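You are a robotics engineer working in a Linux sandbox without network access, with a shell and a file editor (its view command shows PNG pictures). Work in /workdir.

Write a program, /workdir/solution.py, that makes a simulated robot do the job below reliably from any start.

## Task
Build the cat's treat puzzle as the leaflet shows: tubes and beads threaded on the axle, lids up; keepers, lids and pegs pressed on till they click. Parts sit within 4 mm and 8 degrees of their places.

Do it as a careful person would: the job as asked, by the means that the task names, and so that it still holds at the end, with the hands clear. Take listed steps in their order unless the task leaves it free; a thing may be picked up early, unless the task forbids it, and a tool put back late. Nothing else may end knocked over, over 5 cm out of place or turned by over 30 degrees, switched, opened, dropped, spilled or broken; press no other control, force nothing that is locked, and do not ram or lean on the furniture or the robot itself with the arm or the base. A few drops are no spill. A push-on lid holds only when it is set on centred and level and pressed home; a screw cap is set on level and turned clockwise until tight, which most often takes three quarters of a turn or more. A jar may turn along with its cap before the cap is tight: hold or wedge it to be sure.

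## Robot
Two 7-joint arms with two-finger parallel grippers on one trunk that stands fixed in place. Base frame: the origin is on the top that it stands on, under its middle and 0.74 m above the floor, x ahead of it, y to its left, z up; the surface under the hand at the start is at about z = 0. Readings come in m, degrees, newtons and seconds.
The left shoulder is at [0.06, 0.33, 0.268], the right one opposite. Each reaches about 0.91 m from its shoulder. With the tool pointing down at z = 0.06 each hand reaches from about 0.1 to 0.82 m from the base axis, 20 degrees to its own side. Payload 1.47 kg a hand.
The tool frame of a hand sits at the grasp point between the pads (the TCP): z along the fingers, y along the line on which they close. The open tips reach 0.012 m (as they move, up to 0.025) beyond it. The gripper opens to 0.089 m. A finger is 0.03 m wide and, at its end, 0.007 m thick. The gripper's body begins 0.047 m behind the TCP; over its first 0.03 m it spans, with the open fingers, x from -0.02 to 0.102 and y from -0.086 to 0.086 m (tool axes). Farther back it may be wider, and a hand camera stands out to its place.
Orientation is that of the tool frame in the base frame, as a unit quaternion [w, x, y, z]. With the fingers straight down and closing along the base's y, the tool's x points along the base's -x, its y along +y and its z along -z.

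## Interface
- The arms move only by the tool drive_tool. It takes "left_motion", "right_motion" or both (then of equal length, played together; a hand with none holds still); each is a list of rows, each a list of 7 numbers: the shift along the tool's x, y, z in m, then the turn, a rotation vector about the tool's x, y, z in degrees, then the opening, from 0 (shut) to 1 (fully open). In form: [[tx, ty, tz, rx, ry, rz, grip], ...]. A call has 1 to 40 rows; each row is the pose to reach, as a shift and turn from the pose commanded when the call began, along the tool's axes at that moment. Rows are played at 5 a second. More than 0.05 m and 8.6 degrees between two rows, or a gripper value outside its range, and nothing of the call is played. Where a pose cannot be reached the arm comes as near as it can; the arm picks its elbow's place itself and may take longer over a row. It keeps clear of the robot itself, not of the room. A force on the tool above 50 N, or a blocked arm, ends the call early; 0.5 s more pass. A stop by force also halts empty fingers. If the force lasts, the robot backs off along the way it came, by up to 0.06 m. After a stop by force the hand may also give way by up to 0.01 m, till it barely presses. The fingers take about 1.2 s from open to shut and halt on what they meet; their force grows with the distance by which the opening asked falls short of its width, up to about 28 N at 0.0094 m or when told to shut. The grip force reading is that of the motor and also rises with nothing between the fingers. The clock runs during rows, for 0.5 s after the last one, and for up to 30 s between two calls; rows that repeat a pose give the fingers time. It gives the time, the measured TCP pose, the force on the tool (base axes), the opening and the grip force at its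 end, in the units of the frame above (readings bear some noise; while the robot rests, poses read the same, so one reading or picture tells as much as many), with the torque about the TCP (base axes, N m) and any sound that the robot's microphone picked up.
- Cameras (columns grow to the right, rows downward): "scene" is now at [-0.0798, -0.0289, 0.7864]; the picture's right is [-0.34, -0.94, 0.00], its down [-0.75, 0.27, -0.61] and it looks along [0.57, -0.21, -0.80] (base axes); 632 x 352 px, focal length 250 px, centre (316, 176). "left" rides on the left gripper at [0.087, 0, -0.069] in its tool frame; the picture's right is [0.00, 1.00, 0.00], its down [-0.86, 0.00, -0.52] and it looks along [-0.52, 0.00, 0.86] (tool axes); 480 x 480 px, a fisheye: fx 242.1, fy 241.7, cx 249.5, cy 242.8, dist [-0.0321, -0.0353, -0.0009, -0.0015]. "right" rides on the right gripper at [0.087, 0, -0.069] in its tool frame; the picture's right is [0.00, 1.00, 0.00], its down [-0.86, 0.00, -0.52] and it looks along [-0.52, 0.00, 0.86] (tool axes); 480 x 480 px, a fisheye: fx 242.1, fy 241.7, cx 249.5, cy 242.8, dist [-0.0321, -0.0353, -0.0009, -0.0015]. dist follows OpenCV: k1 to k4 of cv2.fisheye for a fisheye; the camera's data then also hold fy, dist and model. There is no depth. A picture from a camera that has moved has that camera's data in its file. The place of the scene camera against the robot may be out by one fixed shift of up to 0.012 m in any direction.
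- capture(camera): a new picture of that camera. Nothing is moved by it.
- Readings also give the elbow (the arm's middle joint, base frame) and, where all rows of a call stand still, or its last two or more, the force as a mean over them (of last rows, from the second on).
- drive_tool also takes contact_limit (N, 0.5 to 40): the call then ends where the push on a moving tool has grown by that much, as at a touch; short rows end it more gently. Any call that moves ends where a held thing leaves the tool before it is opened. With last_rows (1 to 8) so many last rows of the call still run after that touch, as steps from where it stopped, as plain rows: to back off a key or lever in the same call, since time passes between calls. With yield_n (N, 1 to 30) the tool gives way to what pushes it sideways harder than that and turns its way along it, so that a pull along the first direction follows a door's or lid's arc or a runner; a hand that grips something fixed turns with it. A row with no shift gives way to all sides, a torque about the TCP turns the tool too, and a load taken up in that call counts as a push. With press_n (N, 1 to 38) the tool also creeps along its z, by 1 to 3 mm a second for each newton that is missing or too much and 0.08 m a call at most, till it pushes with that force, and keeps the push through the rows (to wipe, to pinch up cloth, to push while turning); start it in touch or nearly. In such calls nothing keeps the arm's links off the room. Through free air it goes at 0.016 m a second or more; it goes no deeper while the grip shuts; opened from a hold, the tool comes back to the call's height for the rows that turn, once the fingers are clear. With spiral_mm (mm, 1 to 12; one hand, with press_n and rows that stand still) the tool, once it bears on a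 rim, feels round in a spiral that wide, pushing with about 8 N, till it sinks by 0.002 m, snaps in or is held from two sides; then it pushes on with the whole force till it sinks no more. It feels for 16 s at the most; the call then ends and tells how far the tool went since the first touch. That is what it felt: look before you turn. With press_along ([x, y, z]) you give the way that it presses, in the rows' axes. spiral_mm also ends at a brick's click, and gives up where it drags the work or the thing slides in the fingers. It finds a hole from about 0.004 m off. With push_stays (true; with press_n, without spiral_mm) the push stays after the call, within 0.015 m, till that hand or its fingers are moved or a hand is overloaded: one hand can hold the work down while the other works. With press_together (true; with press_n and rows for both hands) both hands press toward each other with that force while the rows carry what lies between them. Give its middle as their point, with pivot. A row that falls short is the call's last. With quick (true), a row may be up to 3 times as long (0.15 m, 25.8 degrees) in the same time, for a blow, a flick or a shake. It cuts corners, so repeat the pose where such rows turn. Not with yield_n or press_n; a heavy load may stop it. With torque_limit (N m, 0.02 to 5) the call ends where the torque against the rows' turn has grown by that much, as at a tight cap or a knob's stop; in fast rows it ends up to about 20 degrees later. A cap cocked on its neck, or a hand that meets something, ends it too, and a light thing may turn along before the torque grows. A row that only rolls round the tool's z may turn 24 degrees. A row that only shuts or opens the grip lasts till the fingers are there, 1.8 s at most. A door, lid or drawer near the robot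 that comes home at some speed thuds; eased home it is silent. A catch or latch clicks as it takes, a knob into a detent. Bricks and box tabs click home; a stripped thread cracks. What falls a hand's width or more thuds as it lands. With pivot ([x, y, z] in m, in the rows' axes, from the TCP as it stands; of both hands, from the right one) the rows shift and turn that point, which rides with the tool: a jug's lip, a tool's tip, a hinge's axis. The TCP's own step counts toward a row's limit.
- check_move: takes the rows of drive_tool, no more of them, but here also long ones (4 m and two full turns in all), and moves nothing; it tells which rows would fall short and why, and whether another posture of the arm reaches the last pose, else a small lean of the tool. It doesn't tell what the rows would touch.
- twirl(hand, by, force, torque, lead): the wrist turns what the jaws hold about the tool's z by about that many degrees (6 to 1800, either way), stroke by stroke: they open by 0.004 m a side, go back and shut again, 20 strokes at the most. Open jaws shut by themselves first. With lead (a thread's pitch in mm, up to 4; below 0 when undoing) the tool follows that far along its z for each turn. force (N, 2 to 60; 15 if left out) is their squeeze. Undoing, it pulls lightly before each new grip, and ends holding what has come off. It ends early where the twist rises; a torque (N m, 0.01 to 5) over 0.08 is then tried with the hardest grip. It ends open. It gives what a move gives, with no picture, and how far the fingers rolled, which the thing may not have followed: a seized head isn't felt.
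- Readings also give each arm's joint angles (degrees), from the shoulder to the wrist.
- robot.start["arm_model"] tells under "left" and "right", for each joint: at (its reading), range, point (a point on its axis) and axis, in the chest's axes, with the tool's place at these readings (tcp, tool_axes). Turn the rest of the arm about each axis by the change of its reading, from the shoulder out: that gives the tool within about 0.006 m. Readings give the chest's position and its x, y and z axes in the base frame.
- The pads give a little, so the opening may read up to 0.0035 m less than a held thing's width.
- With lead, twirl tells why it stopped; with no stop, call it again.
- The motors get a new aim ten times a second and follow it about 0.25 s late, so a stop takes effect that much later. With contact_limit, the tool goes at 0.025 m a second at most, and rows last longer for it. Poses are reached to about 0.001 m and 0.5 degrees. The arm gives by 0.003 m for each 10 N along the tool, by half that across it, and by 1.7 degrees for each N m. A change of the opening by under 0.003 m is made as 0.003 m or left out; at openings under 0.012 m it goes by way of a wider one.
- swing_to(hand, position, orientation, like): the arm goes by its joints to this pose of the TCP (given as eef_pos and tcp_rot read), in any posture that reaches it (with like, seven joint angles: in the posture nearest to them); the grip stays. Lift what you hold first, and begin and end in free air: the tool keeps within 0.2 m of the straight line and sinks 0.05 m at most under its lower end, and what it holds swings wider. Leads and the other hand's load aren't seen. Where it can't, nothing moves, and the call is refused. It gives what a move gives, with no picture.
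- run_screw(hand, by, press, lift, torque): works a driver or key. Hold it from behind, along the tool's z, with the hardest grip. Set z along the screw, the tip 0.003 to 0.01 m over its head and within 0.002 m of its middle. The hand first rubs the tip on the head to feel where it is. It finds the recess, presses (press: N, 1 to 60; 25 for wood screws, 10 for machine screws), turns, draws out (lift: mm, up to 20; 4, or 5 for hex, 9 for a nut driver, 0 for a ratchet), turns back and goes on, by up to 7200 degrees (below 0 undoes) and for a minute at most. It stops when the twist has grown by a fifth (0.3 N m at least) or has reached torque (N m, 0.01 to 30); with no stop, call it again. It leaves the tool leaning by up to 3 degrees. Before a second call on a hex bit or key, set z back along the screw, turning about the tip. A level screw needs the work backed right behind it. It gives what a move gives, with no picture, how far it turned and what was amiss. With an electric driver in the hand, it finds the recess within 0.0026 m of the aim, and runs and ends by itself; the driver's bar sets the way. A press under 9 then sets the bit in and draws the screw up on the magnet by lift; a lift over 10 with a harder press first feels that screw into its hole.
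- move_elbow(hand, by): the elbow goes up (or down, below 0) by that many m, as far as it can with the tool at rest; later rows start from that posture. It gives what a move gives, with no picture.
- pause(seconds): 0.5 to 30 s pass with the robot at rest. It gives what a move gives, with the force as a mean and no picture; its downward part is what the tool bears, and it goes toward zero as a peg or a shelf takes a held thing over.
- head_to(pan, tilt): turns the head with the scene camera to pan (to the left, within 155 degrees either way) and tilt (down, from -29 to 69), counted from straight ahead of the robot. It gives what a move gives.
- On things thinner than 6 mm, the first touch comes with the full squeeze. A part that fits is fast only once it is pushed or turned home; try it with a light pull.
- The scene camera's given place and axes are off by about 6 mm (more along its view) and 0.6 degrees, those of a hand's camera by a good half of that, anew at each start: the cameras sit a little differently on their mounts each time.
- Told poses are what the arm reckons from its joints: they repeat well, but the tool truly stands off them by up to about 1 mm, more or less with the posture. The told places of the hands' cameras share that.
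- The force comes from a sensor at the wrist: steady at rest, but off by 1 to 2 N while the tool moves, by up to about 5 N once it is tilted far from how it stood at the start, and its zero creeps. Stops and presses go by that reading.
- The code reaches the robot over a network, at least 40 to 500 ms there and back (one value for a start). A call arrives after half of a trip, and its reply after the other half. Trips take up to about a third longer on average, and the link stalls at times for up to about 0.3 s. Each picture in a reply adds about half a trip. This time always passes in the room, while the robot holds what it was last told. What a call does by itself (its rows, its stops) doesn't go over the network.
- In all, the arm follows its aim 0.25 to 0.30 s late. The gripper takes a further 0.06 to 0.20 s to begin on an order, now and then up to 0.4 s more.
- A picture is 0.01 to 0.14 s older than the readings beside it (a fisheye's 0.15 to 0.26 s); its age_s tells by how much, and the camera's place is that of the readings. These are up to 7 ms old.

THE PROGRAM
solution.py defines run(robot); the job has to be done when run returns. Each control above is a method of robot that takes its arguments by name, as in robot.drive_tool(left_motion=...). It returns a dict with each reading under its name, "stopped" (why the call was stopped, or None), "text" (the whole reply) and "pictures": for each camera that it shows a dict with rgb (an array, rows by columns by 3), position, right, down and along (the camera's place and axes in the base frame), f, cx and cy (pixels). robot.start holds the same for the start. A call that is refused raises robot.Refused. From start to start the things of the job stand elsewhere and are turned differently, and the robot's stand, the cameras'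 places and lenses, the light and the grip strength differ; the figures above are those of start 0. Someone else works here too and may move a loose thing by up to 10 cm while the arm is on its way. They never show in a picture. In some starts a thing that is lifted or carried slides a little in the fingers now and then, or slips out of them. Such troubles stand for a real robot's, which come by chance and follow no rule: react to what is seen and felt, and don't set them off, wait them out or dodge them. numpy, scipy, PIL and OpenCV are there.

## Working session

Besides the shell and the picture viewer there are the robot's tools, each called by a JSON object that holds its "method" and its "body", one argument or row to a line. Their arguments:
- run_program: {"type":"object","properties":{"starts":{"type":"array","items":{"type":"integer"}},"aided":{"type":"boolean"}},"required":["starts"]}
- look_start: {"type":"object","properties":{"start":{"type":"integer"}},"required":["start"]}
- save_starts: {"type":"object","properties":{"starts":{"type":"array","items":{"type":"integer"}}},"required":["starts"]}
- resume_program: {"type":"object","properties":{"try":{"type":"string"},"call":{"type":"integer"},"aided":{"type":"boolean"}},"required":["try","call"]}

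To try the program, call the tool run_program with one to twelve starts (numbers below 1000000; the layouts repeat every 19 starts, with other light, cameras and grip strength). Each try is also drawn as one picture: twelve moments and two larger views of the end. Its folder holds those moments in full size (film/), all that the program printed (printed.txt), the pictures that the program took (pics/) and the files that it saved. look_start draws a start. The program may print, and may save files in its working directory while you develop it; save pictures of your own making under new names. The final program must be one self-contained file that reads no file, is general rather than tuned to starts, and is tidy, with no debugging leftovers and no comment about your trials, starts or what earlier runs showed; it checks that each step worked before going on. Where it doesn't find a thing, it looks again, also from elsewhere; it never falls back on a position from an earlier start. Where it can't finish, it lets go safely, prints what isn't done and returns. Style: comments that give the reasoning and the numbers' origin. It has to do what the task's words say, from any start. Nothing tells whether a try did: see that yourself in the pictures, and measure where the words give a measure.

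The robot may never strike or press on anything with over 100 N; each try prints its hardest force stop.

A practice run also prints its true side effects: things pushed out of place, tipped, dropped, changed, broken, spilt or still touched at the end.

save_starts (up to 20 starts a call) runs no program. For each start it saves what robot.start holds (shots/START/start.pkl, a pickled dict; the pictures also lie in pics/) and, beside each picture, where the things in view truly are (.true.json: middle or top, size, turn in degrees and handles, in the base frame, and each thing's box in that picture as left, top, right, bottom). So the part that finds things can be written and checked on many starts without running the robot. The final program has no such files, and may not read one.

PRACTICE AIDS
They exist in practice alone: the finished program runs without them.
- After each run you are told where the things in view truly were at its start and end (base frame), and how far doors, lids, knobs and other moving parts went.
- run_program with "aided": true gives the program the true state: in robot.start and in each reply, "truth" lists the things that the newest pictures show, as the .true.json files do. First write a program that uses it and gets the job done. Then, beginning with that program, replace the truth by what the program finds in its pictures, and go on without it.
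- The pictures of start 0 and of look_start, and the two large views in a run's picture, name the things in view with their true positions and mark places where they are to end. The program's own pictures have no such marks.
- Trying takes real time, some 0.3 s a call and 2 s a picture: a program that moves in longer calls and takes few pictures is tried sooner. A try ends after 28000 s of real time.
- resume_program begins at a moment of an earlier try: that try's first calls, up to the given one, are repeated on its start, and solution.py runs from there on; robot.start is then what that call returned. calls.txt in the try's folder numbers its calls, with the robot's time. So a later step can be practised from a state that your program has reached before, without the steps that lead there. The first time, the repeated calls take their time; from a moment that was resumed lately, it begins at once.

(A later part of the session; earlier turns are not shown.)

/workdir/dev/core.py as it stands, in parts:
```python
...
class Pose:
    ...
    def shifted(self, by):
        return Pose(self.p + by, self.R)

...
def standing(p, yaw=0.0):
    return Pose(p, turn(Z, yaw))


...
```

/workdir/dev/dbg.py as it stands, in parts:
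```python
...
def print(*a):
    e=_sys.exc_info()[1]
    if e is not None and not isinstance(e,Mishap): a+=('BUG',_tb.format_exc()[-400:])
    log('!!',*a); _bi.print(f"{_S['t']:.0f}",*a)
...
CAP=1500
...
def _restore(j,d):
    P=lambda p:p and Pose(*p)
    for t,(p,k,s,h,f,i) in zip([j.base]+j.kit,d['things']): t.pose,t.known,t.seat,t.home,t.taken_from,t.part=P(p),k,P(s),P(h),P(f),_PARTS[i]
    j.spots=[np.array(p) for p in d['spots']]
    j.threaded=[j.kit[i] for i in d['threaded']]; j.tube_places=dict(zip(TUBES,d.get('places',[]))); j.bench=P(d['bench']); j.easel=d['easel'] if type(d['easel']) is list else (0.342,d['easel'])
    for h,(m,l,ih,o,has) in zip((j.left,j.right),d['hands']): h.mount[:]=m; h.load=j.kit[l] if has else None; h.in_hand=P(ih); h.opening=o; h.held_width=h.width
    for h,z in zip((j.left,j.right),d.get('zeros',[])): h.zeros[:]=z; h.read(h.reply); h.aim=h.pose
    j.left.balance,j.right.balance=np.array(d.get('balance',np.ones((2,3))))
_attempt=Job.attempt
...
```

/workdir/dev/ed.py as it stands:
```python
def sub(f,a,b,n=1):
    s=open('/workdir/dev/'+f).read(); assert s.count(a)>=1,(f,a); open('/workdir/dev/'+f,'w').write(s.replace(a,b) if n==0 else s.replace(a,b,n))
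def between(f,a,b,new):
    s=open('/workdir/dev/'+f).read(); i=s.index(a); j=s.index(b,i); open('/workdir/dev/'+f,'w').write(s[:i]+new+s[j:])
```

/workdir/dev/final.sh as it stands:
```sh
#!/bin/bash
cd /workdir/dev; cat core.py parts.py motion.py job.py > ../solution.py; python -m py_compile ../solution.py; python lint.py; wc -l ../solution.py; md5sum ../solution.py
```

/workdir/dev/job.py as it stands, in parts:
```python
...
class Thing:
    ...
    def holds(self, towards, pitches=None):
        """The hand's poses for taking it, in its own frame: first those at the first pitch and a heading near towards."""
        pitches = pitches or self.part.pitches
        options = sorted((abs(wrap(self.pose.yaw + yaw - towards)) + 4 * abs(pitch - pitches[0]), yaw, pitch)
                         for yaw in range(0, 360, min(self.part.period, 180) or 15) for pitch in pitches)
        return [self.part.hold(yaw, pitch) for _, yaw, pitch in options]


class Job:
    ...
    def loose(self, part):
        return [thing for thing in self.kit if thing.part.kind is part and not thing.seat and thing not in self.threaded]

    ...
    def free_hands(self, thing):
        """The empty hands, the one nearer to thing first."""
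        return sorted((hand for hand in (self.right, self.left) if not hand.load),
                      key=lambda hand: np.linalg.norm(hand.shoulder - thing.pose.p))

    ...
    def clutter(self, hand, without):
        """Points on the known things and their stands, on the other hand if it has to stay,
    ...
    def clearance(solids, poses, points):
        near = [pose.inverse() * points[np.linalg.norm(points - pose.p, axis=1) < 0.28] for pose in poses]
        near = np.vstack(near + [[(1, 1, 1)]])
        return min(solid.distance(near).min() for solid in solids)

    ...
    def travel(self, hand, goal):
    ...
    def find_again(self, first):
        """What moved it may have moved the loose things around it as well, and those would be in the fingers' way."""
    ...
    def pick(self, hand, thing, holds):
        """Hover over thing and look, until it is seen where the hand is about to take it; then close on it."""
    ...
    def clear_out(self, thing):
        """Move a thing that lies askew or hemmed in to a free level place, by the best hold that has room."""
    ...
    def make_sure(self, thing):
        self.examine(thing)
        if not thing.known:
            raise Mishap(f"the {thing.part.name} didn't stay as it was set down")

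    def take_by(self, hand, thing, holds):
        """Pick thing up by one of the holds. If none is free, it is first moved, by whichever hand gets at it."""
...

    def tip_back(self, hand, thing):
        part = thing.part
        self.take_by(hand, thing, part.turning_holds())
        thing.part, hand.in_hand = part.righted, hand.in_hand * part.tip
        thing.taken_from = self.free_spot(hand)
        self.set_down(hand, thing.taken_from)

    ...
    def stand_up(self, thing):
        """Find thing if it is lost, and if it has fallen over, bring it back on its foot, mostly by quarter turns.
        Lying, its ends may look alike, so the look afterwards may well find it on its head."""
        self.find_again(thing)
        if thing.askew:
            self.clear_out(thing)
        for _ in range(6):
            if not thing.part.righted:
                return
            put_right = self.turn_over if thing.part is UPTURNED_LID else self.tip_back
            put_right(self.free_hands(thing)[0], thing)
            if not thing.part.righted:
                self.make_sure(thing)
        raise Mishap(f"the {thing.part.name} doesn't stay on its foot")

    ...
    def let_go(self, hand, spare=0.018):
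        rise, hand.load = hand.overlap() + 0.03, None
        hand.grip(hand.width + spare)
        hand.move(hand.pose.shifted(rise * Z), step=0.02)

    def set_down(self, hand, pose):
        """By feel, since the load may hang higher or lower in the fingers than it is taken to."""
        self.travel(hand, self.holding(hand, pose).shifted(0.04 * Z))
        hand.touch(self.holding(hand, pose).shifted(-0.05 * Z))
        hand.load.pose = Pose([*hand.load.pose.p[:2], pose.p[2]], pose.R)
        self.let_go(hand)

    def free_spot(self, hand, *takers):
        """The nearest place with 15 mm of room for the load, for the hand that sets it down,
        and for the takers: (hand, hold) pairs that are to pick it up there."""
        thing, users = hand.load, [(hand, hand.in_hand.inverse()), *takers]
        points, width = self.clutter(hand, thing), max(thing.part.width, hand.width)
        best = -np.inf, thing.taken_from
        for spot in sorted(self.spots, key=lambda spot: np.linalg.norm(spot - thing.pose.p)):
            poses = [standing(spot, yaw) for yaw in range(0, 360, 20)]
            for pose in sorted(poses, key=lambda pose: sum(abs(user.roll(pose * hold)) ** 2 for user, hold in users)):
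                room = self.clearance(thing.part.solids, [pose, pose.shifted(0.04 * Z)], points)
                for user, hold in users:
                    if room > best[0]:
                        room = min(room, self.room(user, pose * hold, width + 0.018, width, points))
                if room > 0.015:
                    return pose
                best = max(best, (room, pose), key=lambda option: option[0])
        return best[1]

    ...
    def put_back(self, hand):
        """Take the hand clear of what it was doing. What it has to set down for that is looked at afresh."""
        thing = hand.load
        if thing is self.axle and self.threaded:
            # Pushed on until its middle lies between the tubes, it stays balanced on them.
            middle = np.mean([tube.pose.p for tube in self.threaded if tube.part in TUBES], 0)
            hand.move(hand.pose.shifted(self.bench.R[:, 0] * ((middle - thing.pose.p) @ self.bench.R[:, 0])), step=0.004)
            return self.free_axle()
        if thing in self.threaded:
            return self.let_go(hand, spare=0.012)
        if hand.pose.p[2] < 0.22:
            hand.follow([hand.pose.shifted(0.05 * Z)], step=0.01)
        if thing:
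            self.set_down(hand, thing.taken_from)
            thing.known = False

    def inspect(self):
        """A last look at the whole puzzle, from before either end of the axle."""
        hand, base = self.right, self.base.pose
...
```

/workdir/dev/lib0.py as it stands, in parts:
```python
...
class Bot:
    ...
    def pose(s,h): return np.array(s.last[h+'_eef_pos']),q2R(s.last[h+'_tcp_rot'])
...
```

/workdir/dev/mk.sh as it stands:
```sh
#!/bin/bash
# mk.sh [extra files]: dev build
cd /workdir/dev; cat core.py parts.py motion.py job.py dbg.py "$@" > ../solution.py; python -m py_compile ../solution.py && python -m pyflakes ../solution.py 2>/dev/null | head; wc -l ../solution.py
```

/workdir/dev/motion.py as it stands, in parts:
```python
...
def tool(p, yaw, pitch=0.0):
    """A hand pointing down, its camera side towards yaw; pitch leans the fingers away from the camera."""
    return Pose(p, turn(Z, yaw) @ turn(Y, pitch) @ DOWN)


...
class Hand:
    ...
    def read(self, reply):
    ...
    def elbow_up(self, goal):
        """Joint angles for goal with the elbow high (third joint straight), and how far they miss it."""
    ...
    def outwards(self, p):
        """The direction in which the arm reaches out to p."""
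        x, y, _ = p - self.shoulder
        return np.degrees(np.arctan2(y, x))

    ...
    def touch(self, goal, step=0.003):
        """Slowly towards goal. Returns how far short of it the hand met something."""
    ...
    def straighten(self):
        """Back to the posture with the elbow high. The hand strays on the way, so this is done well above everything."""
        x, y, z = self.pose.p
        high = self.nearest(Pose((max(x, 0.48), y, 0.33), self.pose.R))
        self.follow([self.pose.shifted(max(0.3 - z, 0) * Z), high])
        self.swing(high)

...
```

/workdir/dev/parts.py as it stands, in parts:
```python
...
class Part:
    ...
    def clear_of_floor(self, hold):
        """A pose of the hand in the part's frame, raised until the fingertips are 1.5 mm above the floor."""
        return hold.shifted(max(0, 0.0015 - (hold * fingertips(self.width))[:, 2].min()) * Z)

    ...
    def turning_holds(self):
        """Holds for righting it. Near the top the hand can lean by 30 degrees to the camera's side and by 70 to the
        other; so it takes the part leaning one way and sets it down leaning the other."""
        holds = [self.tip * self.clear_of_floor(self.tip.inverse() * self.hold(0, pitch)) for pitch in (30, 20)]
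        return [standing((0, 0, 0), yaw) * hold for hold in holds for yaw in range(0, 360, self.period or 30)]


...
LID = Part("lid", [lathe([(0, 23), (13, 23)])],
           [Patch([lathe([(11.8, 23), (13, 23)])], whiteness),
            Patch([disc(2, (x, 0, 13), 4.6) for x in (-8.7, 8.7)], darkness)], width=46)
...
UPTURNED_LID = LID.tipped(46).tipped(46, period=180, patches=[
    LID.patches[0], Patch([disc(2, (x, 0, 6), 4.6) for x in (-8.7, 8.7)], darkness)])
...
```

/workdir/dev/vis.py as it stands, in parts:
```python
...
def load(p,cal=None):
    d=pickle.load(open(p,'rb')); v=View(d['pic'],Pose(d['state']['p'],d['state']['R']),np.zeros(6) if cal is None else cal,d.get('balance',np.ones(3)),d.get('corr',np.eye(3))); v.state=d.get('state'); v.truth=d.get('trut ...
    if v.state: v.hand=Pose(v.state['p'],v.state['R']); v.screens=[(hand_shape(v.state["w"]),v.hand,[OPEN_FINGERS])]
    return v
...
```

{"method": "run_program", "body": {
  "starts": [1000,1007,1002,1003,1005,1006,1008],
  "aided": true
}}

```text
start 1000: the program ran to its end; ended at 777 s after 331 calls; force stops 0; side effects: none; picture: runs/073_start1000/film.png
truly, at the start (base frame, m): cat puzzle base middle [0.514, -0.214, 0.021], turned 113.0 degrees; upright middle [0.445, -0.635, 0.072], turned 90.0 degrees; upright middle [0.525, -0.635, 0.072], turned -90.0 degrees; axle middle [0.547, 0.025, 0.023], turned 2.0 degrees; orange treat tube middle [0.543, 0.105, 0.052], turned 92.0 degrees; green treat tube middle [0.443, 0.101, 0.052], turned 92.0 degrees; purple treat tube middle [0.643, 0.109, 0.052], turned 92.0 degrees; spacer bead middle [0.635, -0.645, 0.018], turned 90.0 degrees; spacer bead middle [0.635, -0.585, 0.018], turned 90.0 degrees; paw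 cup middle [0.635, -0.495, 0.025], turned 90.0 degrees; axle keeper middle [0.445, -0.565, 0.016], turned 90.0 degrees; axle keeper middle [0.525, -0.565, 0.016], turned 90.0 degrees; tube lid middle [0.639, 0.199, 0.015], turned 92.0 degrees; tube lid middle [0.539, 0.195, 0.015], turned 92.0 degrees; tube lid middle [0.44, 0.191, 0.015], turned 92.0 degrees; maze peg middle [0.435, -0.51, 0.03], turned 90.0 degrees
truly, at the end (base frame, m): cat puzzle base middle [0.514, -0.214, 0.021], turned 113.0 degrees; upright middle [0.445, -0.635, 0.072], turned 90.0 degrees; upright middle [0.525, -0.635, 0.072], turned -90.0 degrees; axle middle [0.547, 0.025, 0.023], turned 2.0 degrees; orange treat tube middle [0.543, 0.105, 0.052], turned 92.0 degrees; green treat tube middle [0.443, 0.101, 0.052], turned 92.0 degrees; purple treat tube middle [0.643, 0.109, 0.052], turned 92.0 degrees; spacer bead middle [0.635, -0.645, 0.018], turned 90.0 degrees; spacer bead middle [0.635, -0.585, 0.018], turned 90.0 degrees; paw cup middle [0.635, -0.495, 0.025], turned 90.0 degrees; axle keeper middle [0.445, -0.565, 0.016], turned 90.0 degrees; axle keeper middle [0.525, -0.565, 0.016], turned 90.0 degrees; tube lid middle [0.44, 0.191, 0.028], turned -140.0 degrees; tube lid middle [0.539, 0.195, 0.015], turned 92.0 degrees; tube lid middle [0.44, 0.191, 0.015], turned 92.0 degrees; maze peg middle [0.435, -0.51, 0.03], turned 90.0 degrees
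231 turn_over right
298 stand_up: the lid had to be moved first
303 turn_over left
348 stand_up: the lid is not where it seemed to be, or out of reach
537 stand_up: not found: lid
720 stand_up: not found: lid
777 CAP BUG     return self.look(hand, pose)
           ~~~~~~~~~^^^^^^^^^^^^
  File "solution.py", line 1144, in look
    hand.calm()
    ~~~~~~~~~^^
  File "solution.py", line 808, in calm
    self.read(self.robot.pause(seconds=0.7))
              ~~~~~~~~~~~~~~~~^^^^^^^^^^^^^
  File "solution.py", line 2027, in _call
    if _S['calls']>CAP: raise _Cap()
                        ^^^^^^^^^^^^
<run_path>._Cap

777 end 331 calls 86 pics

start 1007: the program ran to its end; ended at 625 s after 278 calls; force stops 0; side effects: none; picture: runs/073_start1007/film.png
truly, at the start (base frame, m): cat puzzle base middle [0.542, -0.225, 0.021], turned 108.0 degrees; upright middle [0.454, -0.643, 0.072], turned 94.0 degrees; upright middle [0.534, -0.638, 0.072], turned -86.0 degrees; axle middle [0.548, 0.026, 0.023], turned 5.0 degrees; orange treat tube middle [0.541, 0.106, 0.052], turned 95.0 degrees; green treat tube middle [0.442, 0.097, 0.052], turned 95.0 degrees; purple treat tube middle [0.641, 0.115, 0.052], turned 95.0 degrees; spacer bead middle [0.644, -0.64, 0.018], turned 94.0 degrees; spacer bead middle [0.64, -0.581, 0.018], turned 94.0 degrees; paw cup middle [0.635, -0.491, 0.025], turned 94.0 degrees; axle keeper middle [0.45, -0.573, 0.016], turned 94.0 degrees; axle keeper middle [0.529, -0.568, 0.016], turned 94.0 degrees; tube lid middle [0.633, 0.204, 0.015], turned 95.0 degrees; tube lid middle [0.534, 0.196, 0.015], turned 95.0 degrees; tube lid middle [0.434, 0.187, 0.015], turned 95.0 degrees; maze peg middle [0.436, -0.519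, 0.03], turned 94.0 degrees
truly, at the end (base frame, m): cat puzzle base middle [0.542, -0.225, 0.021], turned 108.0 degrees; upright middle [0.454, -0.643, 0.072], turned 94.0 degrees; upright middle [0.459, -0.131, 0.079], turned -72.0 degrees; axle middle [0.548, 0.026, 0.023], turned 5.0 degrees; orange treat tube middle [0.541, 0.106, 0.052], turned 95.0 degrees; green treat tube middle [0.442, 0.097, 0.052], turned 95.0 degrees; purple treat tube middle [0.641, 0.114, 0.052], turned 95.0 degrees; spacer bead middle [0.644, -0.64, 0.018], turned 94.0 degrees; spacer bead middle [0.64, -0.58, 0.018], turned 94.0 degrees; paw cup middle [0.634, -0.491, 0.025], turned 94.0 degrees; axle keeper middle [0.449, -0.573, 0.016], turned 94.0 degrees; axle keeper middle [0.529, -0.568, 0.016], turned 94.0 degrees; tube lid middle [0.71, -0.127, 0.007], turned -164.0 degrees; tube lid middle [0.534, 0.196, 0.015], turned 95.0 degrees; tube lid middle [0.434, 0.187, 0.015], turned 95.0 degrees; maze peg middle [0.436, -0.518, 0.03], turned 94.0 degrees
212 stand_up: the lid is not where it seemed to be, or out of reach
245 turn_over left
298 righted True [598. 217.] 59 vs truth [-0.5  0.2 -0.5 -0.7]
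364 turn_over left
417 stand_up: the lid had to be moved first
422 turn_over left
467 righted True [594. 185.] 62 vs truth [ 0.6 -0.4 -0.5 -0.4]
548 righted True [ 633. -142.] 17 vs truth [-0.2 -0.4 -0.5 -0.7]
624 The puzzle is built.
624 end 278 calls 52 pics

start 1002: the program ran to its end; ended at 616 s after 268 calls; force stops 0; side effects: none; picture: runs/073_start1002/film.png
truly, at the start (base frame, m): cat puzzle base middle [0.531, -0.146, 0.021], turned 107.0 degrees; upright middle [0.445, -0.585, 0.072], turned 90.0 degrees; upright middle [0.525, -0.585, 0.072], turned -90.0 degrees; axle middle [0.584, 0.08, 0.023], turned 0.0 degrees; orange treat tube middle [0.584, 0.16, 0.052], turned 90.0 degrees; green treat tube middle [0.484, 0.16, 0.052], turned 90.0 degrees; purple treat tube middle [0.684, 0.16, 0.052], turned 90.0 degrees; spacer bead middle [0.635, -0.595, 0.018], turned 90.0 degrees; spacer bead middle [0.635, -0.535, 0.018], turned 90.0 degrees; paw cup middle [0.635, -0.445, 0.025], turned 90.0 degrees; axle keeper middle [0.445, -0.515, 0.016], turned 90.0 degrees; axle keeper middle [0.525, -0.515, 0.016], turned 90.0 degrees; tube lid middle [0.684, 0.25, 0.015], turned 90.0 degrees; tube lid middle [0.584, 0.25, 0.015], turned 90.0 degrees; tube lid middle [0.484, 0.25, 0.015], turned 90.0 degrees; maze peg middle [0.435, -0.46, 0.03], turned 90.0 degrees
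truly, at the end (base frame, m): cat puzzle base middle [0.531, -0.146, 0.021], turned 107.0 degrees; upright middle [0.445, -0.585, 0.072], turned 90.0 degrees; upright middle [0.45, -0.05, 0.079], turned -73.0 degrees; axle middle [0.584, 0.08, 0.023], turned 0.0 degrees; orange treat tube middle [0.584, 0.16, 0.052], turned 92.0 degrees; green treat tube middle [0.484, 0.16, 0.052], turned 90.0 degrees; purple treat tube middle [0.684, 0.16, 0.052], turned 90.0 degrees; spacer bead middle [0.635, -0.595, 0.018], turned 90.0 degrees; spacer bead middle [0.635, -0.535, 0.018], turned 90.0 degrees; paw cup middle [0.635, -0.445, 0.025], turned 90.0 degrees; axle keeper middle [0.445, -0.515, 0.016], turned 90.0 degrees; axle keeper middle [0.525, -0.515, 0.016], turned 90.0 degrees; tube lid middle [0.685, 0.246, 0.015], turned -80.0 degrees; tube lid middle [0.584, 0.25, 0.015], turned 90.0 degrees; tube lid middle [0.484, 0.25, 0.015], turned 90.0 degrees; maze peg middle [0.435, -0.46, 0.03], turned 90.0 degrees
214 stand_up: the lid is not where it seemed to be, or out of reach
245 turn_over left
299 righted True [632. 217.] 59 vs truth [ 0.5  0.2 -0.5 -0. ]
379 turn_over right
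443 stand_up: the lid had to be moved first
449 turn_over left
538 righted True [ 619. -114.] 74 vs truth [ 0.5  0.2 -0.5 -0.4]
616 The puzzle is built.
616 end 268 calls 50 pics

start 1003: the program ran to its end; ended at 575 s after 257 calls; force stops 0; side effects: none; picture: runs/073_start1003/film.png
truly, at the start (base frame, m): cat puzzle base middle [0.509, -0.192, 0.021], turned 94.0 degrees; upright middle [0.445, -0.635, 0.072], turned 90.0 degrees; upright middle [0.525, -0.635, 0.072], turned -90.0 degrees; axle middle [0.54, 0.034, 0.023], turned -8.0 degrees; orange treat tube middle [0.551, 0.114, 0.052], turned 82.0 degrees; green treat tube middle [0.452, 0.127, 0.052], turned 82.0 degrees; purple treat tube middle [0.65, 0.1, 0.052], turned 82.0 degrees; spacer bead middle [0.635, -0.645, 0.018], turned 90.0 degrees; spacer bead middle [0.635, -0.585, 0.018], turned 90.0 degrees; paw cup middle [0.635, -0.495, 0.025], turned 90.0 degrees; axle keeper middle [0.445, -0.565, 0.016], turned 90.0 degrees; axle keeper middle [0.525, -0.565, 0.016], turned 90.0 degrees; tube lid middle [0.663, 0.189, 0.015], turned 82.0 degrees; tube lid middle [0.564, 0.203, 0.015], turned 82.0 degrees; tube lid middle [0.465, 0.217, 0.015], turned 82.0 degrees; maze peg middle [0.435, -0.51, 0.03], turned 90.0 degrees
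truly, at the end (base frame, m): cat puzzle base middle [0.509, -0.192, 0.021], turned 94.0 degrees; upright middle [0.445, -0.635, 0.072], turned 90.0 degrees; upright middle [0.45, -0.081, 0.079], turned -85.0 degrees; axle middle [0.54, 0.034, 0.023], turned -8.0 degrees; orange treat tube middle [0.551, 0.114, 0.052], turned 82.0 degrees; green treat tube middle [0.452, 0.127, 0.052], turned 82.0 degrees; purple treat tube middle [0.651, 0.1, 0.052], turned 82.0 degrees; spacer bead middle [0.635, -0.645, 0.018], turned 90.0 degrees; spacer bead middle [0.635, -0.585, 0.018], turned 90.0 degrees; paw cup middle [0.635, -0.495, 0.025], turned 90.0 degrees; axle keeper middle [0.445, -0.565, 0.016], turned 90.0 degrees; axle keeper middle [0.525, -0.565, 0.016], turned 90.0 degrees; tube lid middle [0.659, 0.194, 0.015], turned -141.0 degrees; tube lid middle [0.564, 0.203, 0.015], turned 82.0 degrees; tube lid middle [0.465, 0.217, 0.015], turned 82.0 degrees; maze peg middle [0.435, -0.51, 0.03], turned 90.0 degrees
212 turn_over left
262 stand_up: the lid had to be moved first
269 turn_over left
315 righted True [612. 177.] 59 vs truth [ 0.8 -0.4 -0.5 -1.2]
343 spill: the lid slipped out of the fingers
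442 turn_over left
494 righted True [628. 180.] 38 vs truth [ 0.5 -0.  -0.5  0.1]
575 The puzzle is built.
575 end 257 calls 49 pics

start 1005: the program ran to its end; ended at 565 s after 331 calls; force stops 0; side effects: cz lid0 is still touched; picture: runs/073_start1005/film.png
truly, at the start (base frame, m): cat puzzle base middle [0.563, -0.22, 0.021], turned 69.0 degrees; upright middle [0.445, -0.635, 0.072], turned 90.0 degrees; upright middle [0.525, -0.635, 0.072], turned -90.0 degrees; axle middle [0.574, 0.04, 0.023], turned -2.0 degrees; orange treat tube middle [0.576, 0.12, 0.052], turned 88.0 degrees; green treat tube middle [0.476, 0.122, 0.052], turned 88.0 degrees; purple treat tube middle [0.676, 0.117, 0.052], turned 88.0 degrees; spacer bead middle [0.635, -0.645, 0.018], turned 90.0 degrees; spacer bead middle [0.635, -0.585, 0.018], turned 90.0 degrees; paw cup middle [0.635, -0.495, 0.025], turned 90.0 degrees; axle keeper middle [0.445, -0.565, 0.016], turned 90.0 degrees; axle keeper middle [0.525, -0.565, 0.016], turned 90.0 degrees; tube lid middle [0.679, 0.207, 0.015], turned 88.0 degrees; tube lid middle [0.579, 0.21, 0.015], turned 88.0 degrees; tube lid middle [0.479, 0.212, 0.015], turned 88.0 degrees; maze peg middle [0.435, -0.51, 0.03], turned 90.0 degrees
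truly, at the end (base frame, m): cat puzzle base middle [0.563, -0.22, 0.021], turned 69.0 degrees; upright middle [0.445, -0.635, 0.072], turned 90.0 degrees; upright middle [0.525, -0.635, 0.072], turned -90.0 degrees; axle middle [0.574, 0.04, 0.023], turned -2.0 degrees; orange treat tube middle [0.576, 0.12, 0.052], turned 88.0 degrees; green treat tube middle [0.476, 0.122, 0.052], turned 88.0 degrees; purple treat tube middle [0.676, 0.117, 0.052], turned 88.0 degrees; spacer bead middle [0.635, -0.645, 0.018], turned 90.0 degrees; spacer bead middle [0.635, -0.585, 0.018], turned 90.0 degrees; paw cup middle [0.635, -0.495, 0.025], turned 90.0 degrees; axle keeper middle [0.445, -0.565, 0.016], turned 90.0 degrees; axle keeper middle [0.525, -0.565, 0.016], turned 90.0 degrees; tube lid middle [0.617, 0.232, 0.225], turned -80.0 degrees; tube lid middle [0.579, 0.21, 0.015], turned 88.0 degrees; tube lid middle [0.479, 0.212, 0.015], turned 88.0 degrees; maze peg middle [0.435, -0.51, 0.03], turned 90.0 degrees
219 turn_over right
268 stand_up: the fingers met something beside the lid, or didn't close on it
307 turn_over left
352 stand_up: the lid had to be moved first
358 turn_over left
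438 stand_up: the lid doesn't get to its place
462 stand_up: the lid doesn't get to its place
475 stand_up: the lid doesn't get to its place
489 stand_up: the lid doesn't get to its place
502 stand_up: the lid doesn't get to its place
514 stand_up: the lid doesn't get to its place
526 stand_up: the lid doesn't get to its place
538 stand_up: the lid doesn't get to its place
550 stand_up: the lid doesn't get to its place
562 stand_up: the lid doesn't get to its place
565 CAP BUG (hand))
                          ~~~~~~~~~^^^^^^
  File "solution.py", line 1145, in look
    view = hand.picture()
  File "solution.py", line 2034, in _picture
    r=h.robot.capture(camera=h.side); pic=r['pictures'][h.side]; _S['pics']+=1; j=_S['job']; label=_who()
  File "solution.py", line 2027, in _call
    if _S['calls']>CAP: raise _Cap()
                        ^^^^^^^^^^^^
<run_path>._Cap

565 end 331 calls 77 pics

start 1006: the program ran to its end; ended at 808 s after 331 calls; force stops 0; side effects: cz lid0 is still touched; picture: runs/073_start1006/film.png
truly, at the start (base frame, m): cat puzzle base middle [0.527, -0.243, 0.021], turned 85.0 degrees; upright middle [0.445, -0.635, 0.072], turned 90.0 degrees; upright middle [0.525, -0.635, 0.072], turned -90.0 degrees; axle middle [0.521, 0.046, 0.023], turned -6.0 degrees; orange treat tube middle [0.53, 0.125, 0.052], turned 84.0 degrees; green treat tube middle [0.431, 0.136, 0.052], turned 84.0 degrees; purple treat tube middle [0.63, 0.114, 0.052], turned 84.0 degrees; spacer bead middle [0.635, -0.645, 0.018], turned 90.0 degrees; spacer bead middle [0.635, -0.585, 0.018], turned 90.0 degrees; paw cup middle [0.635, -0.495, 0.025], turned 90.0 degrees; axle keeper middle [0.445, -0.565, 0.016], turned 90.0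 degrees; axle keeper middle [0.525, -0.565, 0.016], turned 90.0 degrees; tube lid middle [0.64, 0.204, 0.015], turned 84.0 degrees; tube lid middle [0.54, 0.215, 0.015], turned 84.0 degrees; tube lid middle [0.441, 0.226, 0.015], turned 84.0 degrees; maze peg middle [0.435, -0.51, 0.03], turned 90.0 degrees
truly, at the end (base frame, m): cat puzzle base middle [0.527, -0.243, 0.021], turned 85.0 degrees; upright middle [0.445, -0.635, 0.072], turned 90.0 degrees; upright middle [0.525, -0.635, 0.072], turned -90.0 degrees; axle middle [0.521, 0.046, 0.023], turned -6.0 degrees; orange treat tube middle [0.529, 0.125, 0.052], turned 84.0 degrees; green treat tube middle [0.431, 0.135, 0.052], turned 83.0 degrees; purple treat tube middle [0.63, 0.114, 0.052], turned 84.0 degrees; paw cup middle [0.635, -0.495, 0.025], turned 90.0 degrees; axle keeper middle [0.445, -0.565, 0.016], turned 90.0 degrees; axle keeper middle [0.525, -0.565, 0.016], turned 90.0 degrees; tube lid middle [0.43, 0.135, 0.102], turned -101.0 degrees; tube lid middle [0.54, 0.215, 0.015], turned 84.0 degrees; tube lid middle [0.441, 0.226, 0.015], turned 84.0 degrees; maze peg middle [0.435, -0.51, 0.03], turned 90.0 degrees; maze peg middle [0.455, -0.458, 0.03], turned 90.0 degrees; maze peg middle [0.495, -0.51, 0.03], turned 90.0 degrees
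221 turn_over left
271 righted True [617. 190.] 38 vs truth [ 0.1 -0.8 -0.5  1.5]
338 turn_over left
388 righted True [626. 177.] 39 vs truth [-0.1 -0.3 -0.5 -0.9]
466 righted True [446. -70.] 15 vs truth [ 0.9 -0.7 -0.5  0.1]
540 spill: the lid doesn't get to its place
602 spill: the lid is not where it seemed to be, or out of reach
701 spill: the lid doesn't get to its place
808 CAP BUG (hand))
                          ~~~~~~~~~^^^^^^
  File "solution.py", line 1145, in look
    view = hand.picture()
  File "solution.py", line 2034, in _picture
    r=h.robot.capture(camera=h.side); pic=r['pictures'][h.side]; _S['pics']+=1; j=_S['job']; label=_who()
  File "solution.py", line 2027, in _call
    if _S['calls']>CAP: raise _Cap()
                        ^^^^^^^^^^^^
<run_path>._Cap

808 end 331 calls 67 pics

start 1008: the program ran to its end; ended at 613 s after 331 calls; force stops 0; side effects: cz lid0 is still touched; picture: runs/073_start1008/film.png
truly, at the start (base frame, m): cat puzzle base middle [0.516, -0.246, 0.021], turned 105.0 degrees; upright middle [0.445, -0.635, 0.072], turned 90.0 degrees; upright middle [0.525, -0.635, 0.072], turned -90.0 degrees; axle middle [0.575, 0.022, 0.023], turned -3.0 degrees; orange treat tube middle [0.579, 0.102, 0.052], turned 87.0 degrees; green treat tube middle [0.479, 0.107, 0.052], turned 87.0 degrees; purple treat tube middle [0.679, 0.098, 0.052], turned 87.0 degrees; spacer bead middle [0.635, -0.645, 0.018], turned 90.0 degrees; spacer bead middle [0.635, -0.585, 0.018], turned 90.0 degrees; paw cup middle [0.635, -0.495, 0.025], turned 90.0 degrees; axle keeper middle [0.445, -0.565, 0.016], turned 90.0 degrees; axle keeper middle [0.525, -0.565, 0.016], turned 90.0 degrees; tube lid middle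 [0.683, 0.187, 0.015], turned 87.0 degrees; tube lid middle [0.583, 0.192, 0.015], turned 87.0 degrees; tube lid middle [0.483, 0.197, 0.015], turned 87.0 degrees; maze peg middle [0.435, -0.51, 0.03], turned 90.0 degrees
truly, at the end (base frame, m): cat puzzle base middle [0.516, -0.246, 0.021], turned 105.0 degrees; upright middle [0.445, -0.635, 0.072], turned 90.0 degrees; upright middle [0.525, -0.635, 0.072], turned -90.0 degrees; axle middle [0.575, 0.022, 0.023], turned -3.0 degrees; orange treat tube middle [0.578, 0.101, 0.052], turned 87.0 degrees; green treat tube middle [0.479, 0.107, 0.052], turned 87.0 degrees; purple treat tube middle [0.679, 0.098, 0.052], turned 87.0 degrees; spacer bead middle [0.635, -0.645, 0.018], turned 90.0 degrees; spacer bead middle [0.635, -0.585, 0.018], turned 90.0 degrees; paw cup middle [0.635, -0.495, 0.025], turned 90.0 degrees; axle keeper middle [0.445, -0.565, 0.016], turned 90.0 degrees; axle keeper middle [0.525, -0.565, 0.016], turned 90.0 degrees; tube lid middle [0.633, 0.213, 0.205], turned 105.0 degrees; tube lid middle [0.583, 0.192, 0.015], turned 87.0 degrees; tube lid middle [0.483, 0.197, 0.015], turned 87.0 degrees; maze peg middle [0.435, -0.51, 0.03], turned 90.0 degrees
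206 spill: the lid doesn't get to its place
403 turn_over left
488 stand_up: the lid doesn't get to its place
510 stand_up: the lid doesn't get to its place
524 stand_up: the lid doesn't get to its place
537 stand_up: the lid doesn't get to its place
549 stand_up: the lid doesn't get to its place
561 stand_up: the lid doesn't get to its place
572 stand_up: the lid doesn't get to its place
584 stand_up: the lid doesn't get to its place
596 stand_up: the lid doesn't get to its place
607 stand_up: the lid doesn't get to its place
613 CAP BUG (hand))
                          ~~~~~~~~~^^^^^^
  File "solution.py", line 1145, in look
    view = hand.picture()
  File "solution.py", line 2034, in _picture
    r=h.robot.capture(camera=h.side); pic=r['pictures'][h.side]; _S['pics']+=1; j=_S['job']; label=_who()
  File "solution.py", line 2027, in _call
    if _S['calls']>CAP: raise _Cap()
                        ^^^^^^^^^^^^
<run_path>._Cap

613 end 331 calls 79 pics
```

```bash
cd /workdir/dev; ./lg 073_start1005 120 215 'SHORT|!!|spot|pick |STOP|elbow|swing|grip' 32 175; echo; ./lg 073_start1008 70 100 'SHORT|!!|spot|pick |STOP|elbow|swing|grip' 9 175
```

```text
c124 grip 0.000 w 0.0452 F [0.1 -0.2 -0.5] J [22 34 15 106 -13 41 -40]
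c124 spot right lid#2 [350.4 130.9 0. ] -40 heading -40 for right
c127 STOP row 16 (right hand): touch mu None drive<touch<set_down<take_by<turn_over<stand_up<hook
c128 grip 0.063 w 0.0632 F [0.3 -0.4 -0.5] J [58 31 0 111 0 38 98]
c129 pick right lid#2 w 46 room 50.8 heading -40 lean 70 tips z 2.5 snags 0 [-6.1 5.1 24.5]
c136 grip 0.064 w 0.0632 F [0.3 -0.4 -0.4] J [87 60 -8 78 -49 90 141]
c136 !! stand_up: the fingers met something beside the lid, or didn't close on it
c139 move_elbow right 0.04276676683138747 [20. -25. -25. 139. -22. 54. 16.]
c155 !! turn_over left
c155 pick left lid#M w 46 room 11.6 heading 65 lean 0 tips z 1.5 snags 4 [0. 0. 24.7]
c163 grip 0.000 w 0.0464 F [0.2 0.6 0.7] J [12 4 22 153 -4 23 101]
c163 spot left lid#M [350.4 130.9 0. ] 140 heading -40 for
c166 STOP row 15 (left hand): touch muc None drive<touch<set_down<clear_out<take_by<turn_over<stand_up<ho
c167 grip 0.064 w 0.0644 F [0.2 0.5 0.2] J [8 4 26 153 -5 23 -2]
c176 !! stand_up: the lid had to be moved first
c177 !! turn_over left
c177 pick left lid#2 w 46 room 22.9 heading 36 lean 0 tips z 1.5 snags 0 [0. 0. 24.7]
c184 grip 0.000 w 0.0452 F [0.2 0.7 0.6] J [-17 6 50 153 -12 23 78]
c184 spot left lid#2 [679. 207.5 8. ] -40 heading -40 for left
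c187 STOP row 16 (left hand): touch muc None drive<touch<set_down<take_by<turn_over<stand_up<hook
c188 grip 0.063 w 0.0632 F [0.6 0.6 0.5] J [-12 50 31 84 -29 54 -13]
c189 pick left lid#2 w 46 room 3.9 heading -40 lean 70 tips z 10.5 snags 0 [-6.1 5.1 24.5]
c192 move_elbow left 0.1820930843691449 [-27. 56. 21. 114. -57. -49. -0.]
c197 grip 0.000 w 0.0452 F [1.9 3.4 -0.1] J [-25 62 20 112 -52 -51 -5]
c197 spot left lid#2 [679. 207.5 8. ] -100 heading -100 for left
c199 move_elbow left 0.11537566556824463 [-18. 60. 9. 75. -111. -55. 131.]
c201 move_elbow left 0.18357630553792165 [-1. 78. -28. 41. -90. -84. 175.]
c202 SHORT carry<travel<turn_over<stand_up<hook [4.2 -1.5 -0.2] [-7. 60.7 10.5] [-1. 78. -28. 42. -90. -83. 175.]
c205 SHORT carry<travel<turn_over<stand_up<hook [4. -1.7 -8.8] [-7. 60.7 10.5] [-1. 76. -28. 43. -90. -84. 176.]
c208 SHORT carry<travel<turn_over<stand_up<hook [5.4 -2.1 -24.5] [-7. 60.7 10.5] [-0. 74. -28. 45. -91. -84. 176.]
c211 SHORT carry<travel<turn_over<stand_up<hook [6.3 -2. -36.9] [-7.1 61. 10.5] [2. 72. -33. 48. -88. -86. 175.]
c213 !! stand_up: the lid doesn't get to its place
... 1 more

c76 pick left lid w 46 room 33.3 heading -93 lean 70 tips z 10.5 snags 0 [0.5 8. 24.5]
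c78 move_elbow left 0.14453780330216165 [152. -39. -154. 92. 52. 72. -118.]
c81 swing_to left None [-8. 39. -1. 68. 68. 96. -110.]
c88 grip 0.000 w 0.0452 F [-1.6 0. -1. ] J [-8 64 -1 70 68 84 -135]
c90 STOP row 15 (left hand): touch muc None drive<follow<carry<travel<spill<hook
c91 move_elbow left 0.020666422765254877 [48. 51. -18. 83. -48. 78. -50.]
c91 SHORT carry<travel<spill<hook [0.3 0.2 -7.3] [0.1 -0.1 -0. ] [48. 51. -18. 83. -48. 78. -50.]
c94 STOP row 12 (left hand): touch muc None drive<follow<carry<travel<spill<hook
c94 SHORT carry<travel<spill<hook [-0.9 -0.2 -7. ] [-0.1 -0.2 -0. ] [47. 51. -18. 82. -49. 79. -50.]
... 4 more
```

```bash
cd /workdir/dev; ./lg 073_start1000 90 165 'SHORT|!!|spot|pick [lr]|STOP|ident' 14 150; echo; ./lg 073_start1007 90 190 '!!|spot|pick [lr]|ident' 18 120
```

```text
c110 identified lid#2 [611.2 -121.2 0. ] 174 tilt 0
c118 identified lid#2 [611.3 -122.1 0. ] 170 tilt 0
c118 !! turn_over right
c118 pick right lid#M w 46 room 6.8 heading 20 lean 0 tips z 1.5 snags 396 [0. 0. 24.7]
c125 spot right lid#M [321.4 130.9 0. ] -120 heading 60 for
c128 STOP row 16 (right hand): touch mu None drive<touch<set_down<clear_out<take_by<turn_over<stand_up<ho
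c140 identified lid#2 [322.6 132. 0. ] 32 tilt 0
c140 !! stand_up: the lid had to be moved first
c141 !! turn_over left
c141 pick left lid#2 w 46 room 30.2 heading 32 lean 0 tips z 1.5 snags 0 [0. 0. 24.7]
c148 spot left lid#2 [439.7 190.8 8. ] -140 heading -140 for left
c152 STOP row 11 (left hand): touch muc None drive<touch<set_down<take_by<turn_over<stand_up<hook
c154 pick left lid#2 w 46 room 3.1 heading -120 lean 70 tips z 10.5 snags 0 [4. 6.9 24.5]
c159 !! stand_up: the lid is not where it seemed to be, or out of reach

c93 identified lid#2 [596.2 217.4 8. ] 29 tilt 0
c101 identified lid#2 [596.2 218.6 11.3] 28 tilt 12
c101 pick left lid#M w 46 room 4.5 heading 103 lean 0 tips z 8.2 snags 698 [0. 0. 24.7]
c106 !! stand_up: the lid is not where it seemed to be, or out of reach
c114 identified lid#2 [596.5 217.1 8. ] 31 tilt 0
c122 identified lid#2 [596.5 217.5 8. ] -152 tilt 0
c122 !! turn_over left
c122 pick left lid#2 w 46 room 10.7 heading -112 lean 70 tips z 10.5 snags 1399 [3. 7.4 24.5]
c130 spot left lid#2 [632.9 203.8 8. ] -100 heading -100 for left
c145 identified lid [624.5 207.2 8. ] 149 tilt 0
c145 !! righted True [598. 217.] 59 vs truth [-0.5 0.2 -0.5 -0.7]
c145 pick left lid w 46 room 24.3 heading -111 lean 70 tips z 10.5 snags 671 [2.8 7.5 24.5]
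c165 identified lid#2 [591.9 182.7 8. ] 171 tilt 0
c173 identified lid#2 [592. 183.1 8. ] 172 tilt 0
c173 !! turn_over left
c173 pick left lid#M w 46 room 3.7 heading 142 lean 20 tips z 9.5 snags 925 [-6.2 4.9 28.4]
c182 spot left lid#M [632.9 203.8 8. ] -120 heading 60 for
```

```bash
cd /workdir/dev; ./lg 073_start1005 213 240 'SHORT|STOP|elbow' 4 150;  ./lg 073_start1008 170 250 'SHORT|pick [lr]|spot' 8 150; cat > x.py <<'E'
s=open('job.py').read()
a=s.index('    def tip_back(self, hand, thing):'); b=s.index('            if not thing.part.righted:\n                self.make_sure(thing)')
s=s[:a]+'''    def tip_back(self, thing):
        part, hand = thing.part, self.free_hands(thing)[0]
        self.take_by(hand, thing, part.turning_holds())
        thing.part, hand.in_hand = part.righted, hand.in_hand * part.tip
        thing.taken_from = self.free_spot(hand)
        self.set_down(hand, thing.taken_from)

    def turn_over(self, lid):
        """A lid hardly stands on its edge: it falls back on its heavy top unless it is turned by over 120 degrees.
        So the left hand takes it lying nearly flat, turns it by 135, and lets go as low as its camera allows.
        For that the lid is first put where the hand can point sideways, which keeps its wrist from flipping."""
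        hand, points = self.left, self.clutter(self.left, lid)
        flat, release = lid.part.clear_of_floor(tool(-0.008 * X, 0, -70)).shifted(0.001 * Z), tool(0.076 * Z, 180, 65)

        def merit(place):
            room = min(self.room(hand, place * pose, LID.width + 0.018, LID.width, points) for pose in (flat, release))
            return min(room, self.clearance(LID.solids, [place], points) - 0.015, 0.005), place.p[0]
        place = max((standing(spot, hand.outwards(spot) - by) for spot in self.spots for by in (75, 60, 90)), key=merit)
        self.take_by(hand, lid, lid.holds(place.yaw))
        self.set_down(hand, place)
        self.pick(hand, lid, [flat])
        self.travel(hand, place * release.shifted(0.02 * Z))
        hand.touch(place * release)
        self.let_go(hand)
        lid.part, lid.pose = LID, place

    def stand_up(self, thing):
        """Find thing if it is lost, and if it has fallen over, bring it back on its foot, mostly by quarter turns.
        Lying, its ends may look alike, so the look afterwards may well find it on its head."""
        self.find_again(thing)
        if thing.askew:
            self.clear_out(thing)
        for _ in range(6):
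            if not thing.part.righted:
                return
            if thing.part is UPTURNED_LID:
                self.turn_over(thing)
            else:
                self.tip_back(thing)
'''+s[b:]
open('job.py','w').write(s)
E
python x.py; cat > t101.py <<'E'
import pickle,glob,numpy as np,os,time
os.makedirs('/tmp/fk',exist_ok=True); os.chdir('/tmp/fk')
exec(''.join(open('/workdir/dev/'+f).read() for f in('core.py','parts.py','motion.py','job.py','dbg.py')))
np.set_printoptions(precision=2,suppress=True,linewidth=200)
st=pickle.load(open('/workdir/shots/100/start.pkl','rb'))
class R: start=st
for f in sorted(glob.glob('/workdir/runs/06[4]*/ck20_*.pkl'))[:7]:
    d=pickle.load(open(f,'rb')); j=Job(R); _restore(j,d); hand=j.left; out=[]
    for lid in sorted(j.loose(LID),key=lambda t:np.linalg.norm(t.pose.p-j.right.shoulder))[::2]:
        points=j.clutter(hand,lid); flat,release=UPTURNED_LID.clear_of_floor(tool(-0.008*X,0,-70)).shifted(0.001*Z),tool(0.076*Z,180,65)
        rm=lambda place:min(j.room(hand,place*pose,LID.width+0.018,LID.width,points) for pose in (flat,release))
        merit=lambda place:(min(rm(place),j.clearance(LID.solids,[place],points)-0.015,0.005),place.p[0])
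        place=max((standing(spot,hand.outwards(spot)-by) for spot in j.spots for by in (75,60,90)),key=merit)
        out+=[place.p[:2],round(place.yaw),round(rm(place)*1000),hand.elbow_up(place*flat)[0].round()[3:],'|']; lid.known=False
    _bi.print(f[14:26],*out)
E
time python t101.py
```

```text
c214 SHORT put_back<hook [0.2 0.7 39.5] [0. -0. -0.] [2. 71. -33. 48. -88. -86. 176.]
c216 move_elbow left 0.22539564478327473 [-8. 84. -28. 22. -92. -94. 149.]
c217 SHORT carry<travel<set_down<put_back<hook [35.8 -23.4 -67.4] [-9.6 -67.4 -44.1] [-8. 83. -28. 25. -92. -94. 143.]
c221 move_elbow left 0.2180200233048175 [-8. 83. -28. 26. -92. -94. 142.]
... 6 more
c174 pick left lid#2 w 46 room 9.8 heading -15 lean 0 tips z 1.5 snags 0 [0. 0. 24.7]
c181 spot left lid#2 [683. 187.4 8. ] -40 heading -40 for left
c185 pick left lid#2 w 46 room 3.9 heading -40 lean 70 tips z 10.5 snags 0 [-6.1 5.1 24.5]
c195 spot left lid#2 [683. 187.4 8. ] -100 heading -100 for left
c200 SHORT carry<travel<turn_over<stand_up<hook [3.5 -2.1 0.5] [-6.8 62.8 11.4] [-0. 78. -26. 41. -91. -81. 174.]
c203 SHORT carry<travel<turn_over<stand_up<hook [4. -2.1 -9.4] [-7. 62.4 11.5] [0. 77. -26. 42. -91. -82. 175.]
c206 SHORT carry<travel<turn_over<stand_up<hook [4.2 -2.3 -24.4] [-7.1 62.5 11.5] [0. 75. -27. 43. -92. -82. 176.]
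c209 SHORT carry<travel<turn_over<stand_up<hook [5.5 -1.7 -37.8] [-7.3 62.4 11.1] [2. 72. -27. 47. -92. -82. 175.]
... 12 more
064_start67/ [0.46 0.2 ] -93 31 [ 126.   69.   76. -160.] | [0.66 0.2 ] -87 30 [  85.   72.   79. -140.] |
064_start68/ [0.46 0.21] -91 34 [ 126.   69.   76. -161.] | [0.66 0.2 ] -87 27 [  84.   72.   79. -140.] |
064_start69/ [0.44 0.1 ] -106 10 [ 122.   70.   76. -158.] | [0.64 0.11] -96 12 [  83.   72.   79. -139.] |
064_start70/ [0.44 0.1 ] -106 10 [ 122.   70.   76. -158.] | [0.64 0.1 ] -96 12 [  82.   72.   79. -139.] |
064_start71/ [0.48 0.25] -86 35 [ 124.   69.   76. -160.] | [0.68 0.25] -82 25 [  81.   72.   79. -138.] |
064_start72/ [0.47 0.22] -91 35 [ 126.   69.   76. -161.] | [0.66 0.19] -88 23 [  83.   72.   79. -139.] |
064_start73/ [0.48 0.12] -101 10 [ 118.   70.   77. -156.] | [0.68 0.13] -93 13 [  74.   72.   79. -135.] |
real	0m34.597s
user	0m55.142s
sys	0m0.104s
```

```bash
cd /workdir/dev; cat > x.py <<'E'
from ed import *
sub('job.py','''                room = self.clearance(thing.part.solids, [pose, pose.shifted(0.04 * Z)], points)
                for user''','''                room = self.clearance(thing.part.solids, [pose, pose.shifted(0.04 * Z)], points)
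                if room < 0.003:
                    continue
                for user''')
sub('job.py','''        if thing:
            self.set_down(hand, thing.taken_from)
''','''        if thing:
            # With its wrist bent far the wrong way, the arm gets to few poses.
            if hand.joints[5] < -45:
                hand.straighten()
            self.set_down(hand, thing.taken_from)
''')
E
python x.py; ./final.sh; cat > hk.py <<'E'
def hook(j):
    lid=min(j.loose(LID),key=lambda t:np.linalg.norm(t.pose.p-j.right.shoulder))
    def spill(): j.stand_up(lid); _to(j,lid); lid.known=False
    _attempt(j,spill)
_to=Job.turn_over
def _lto(j,l): print('turn_over'); _to(j,l)
Job.turn_over=_lto
HOOK_AT=(20,22); CAP=1000
E
./mk.sh hk.py; python -c "print([n%19 for n in (1007,5003,17021,48211,90017,230006,512347,777777)])"
```

```text
unused: ['run']
find {'count', 'leaning'}
find {'leaning'}
longest line 124
2017 ../solution.py
55ef05a55ae692a4b37548b5c6867d86  ../solution.py
2141 ../solution.py
[0, 6, 16, 8, 14, 11, 12, 12]
```

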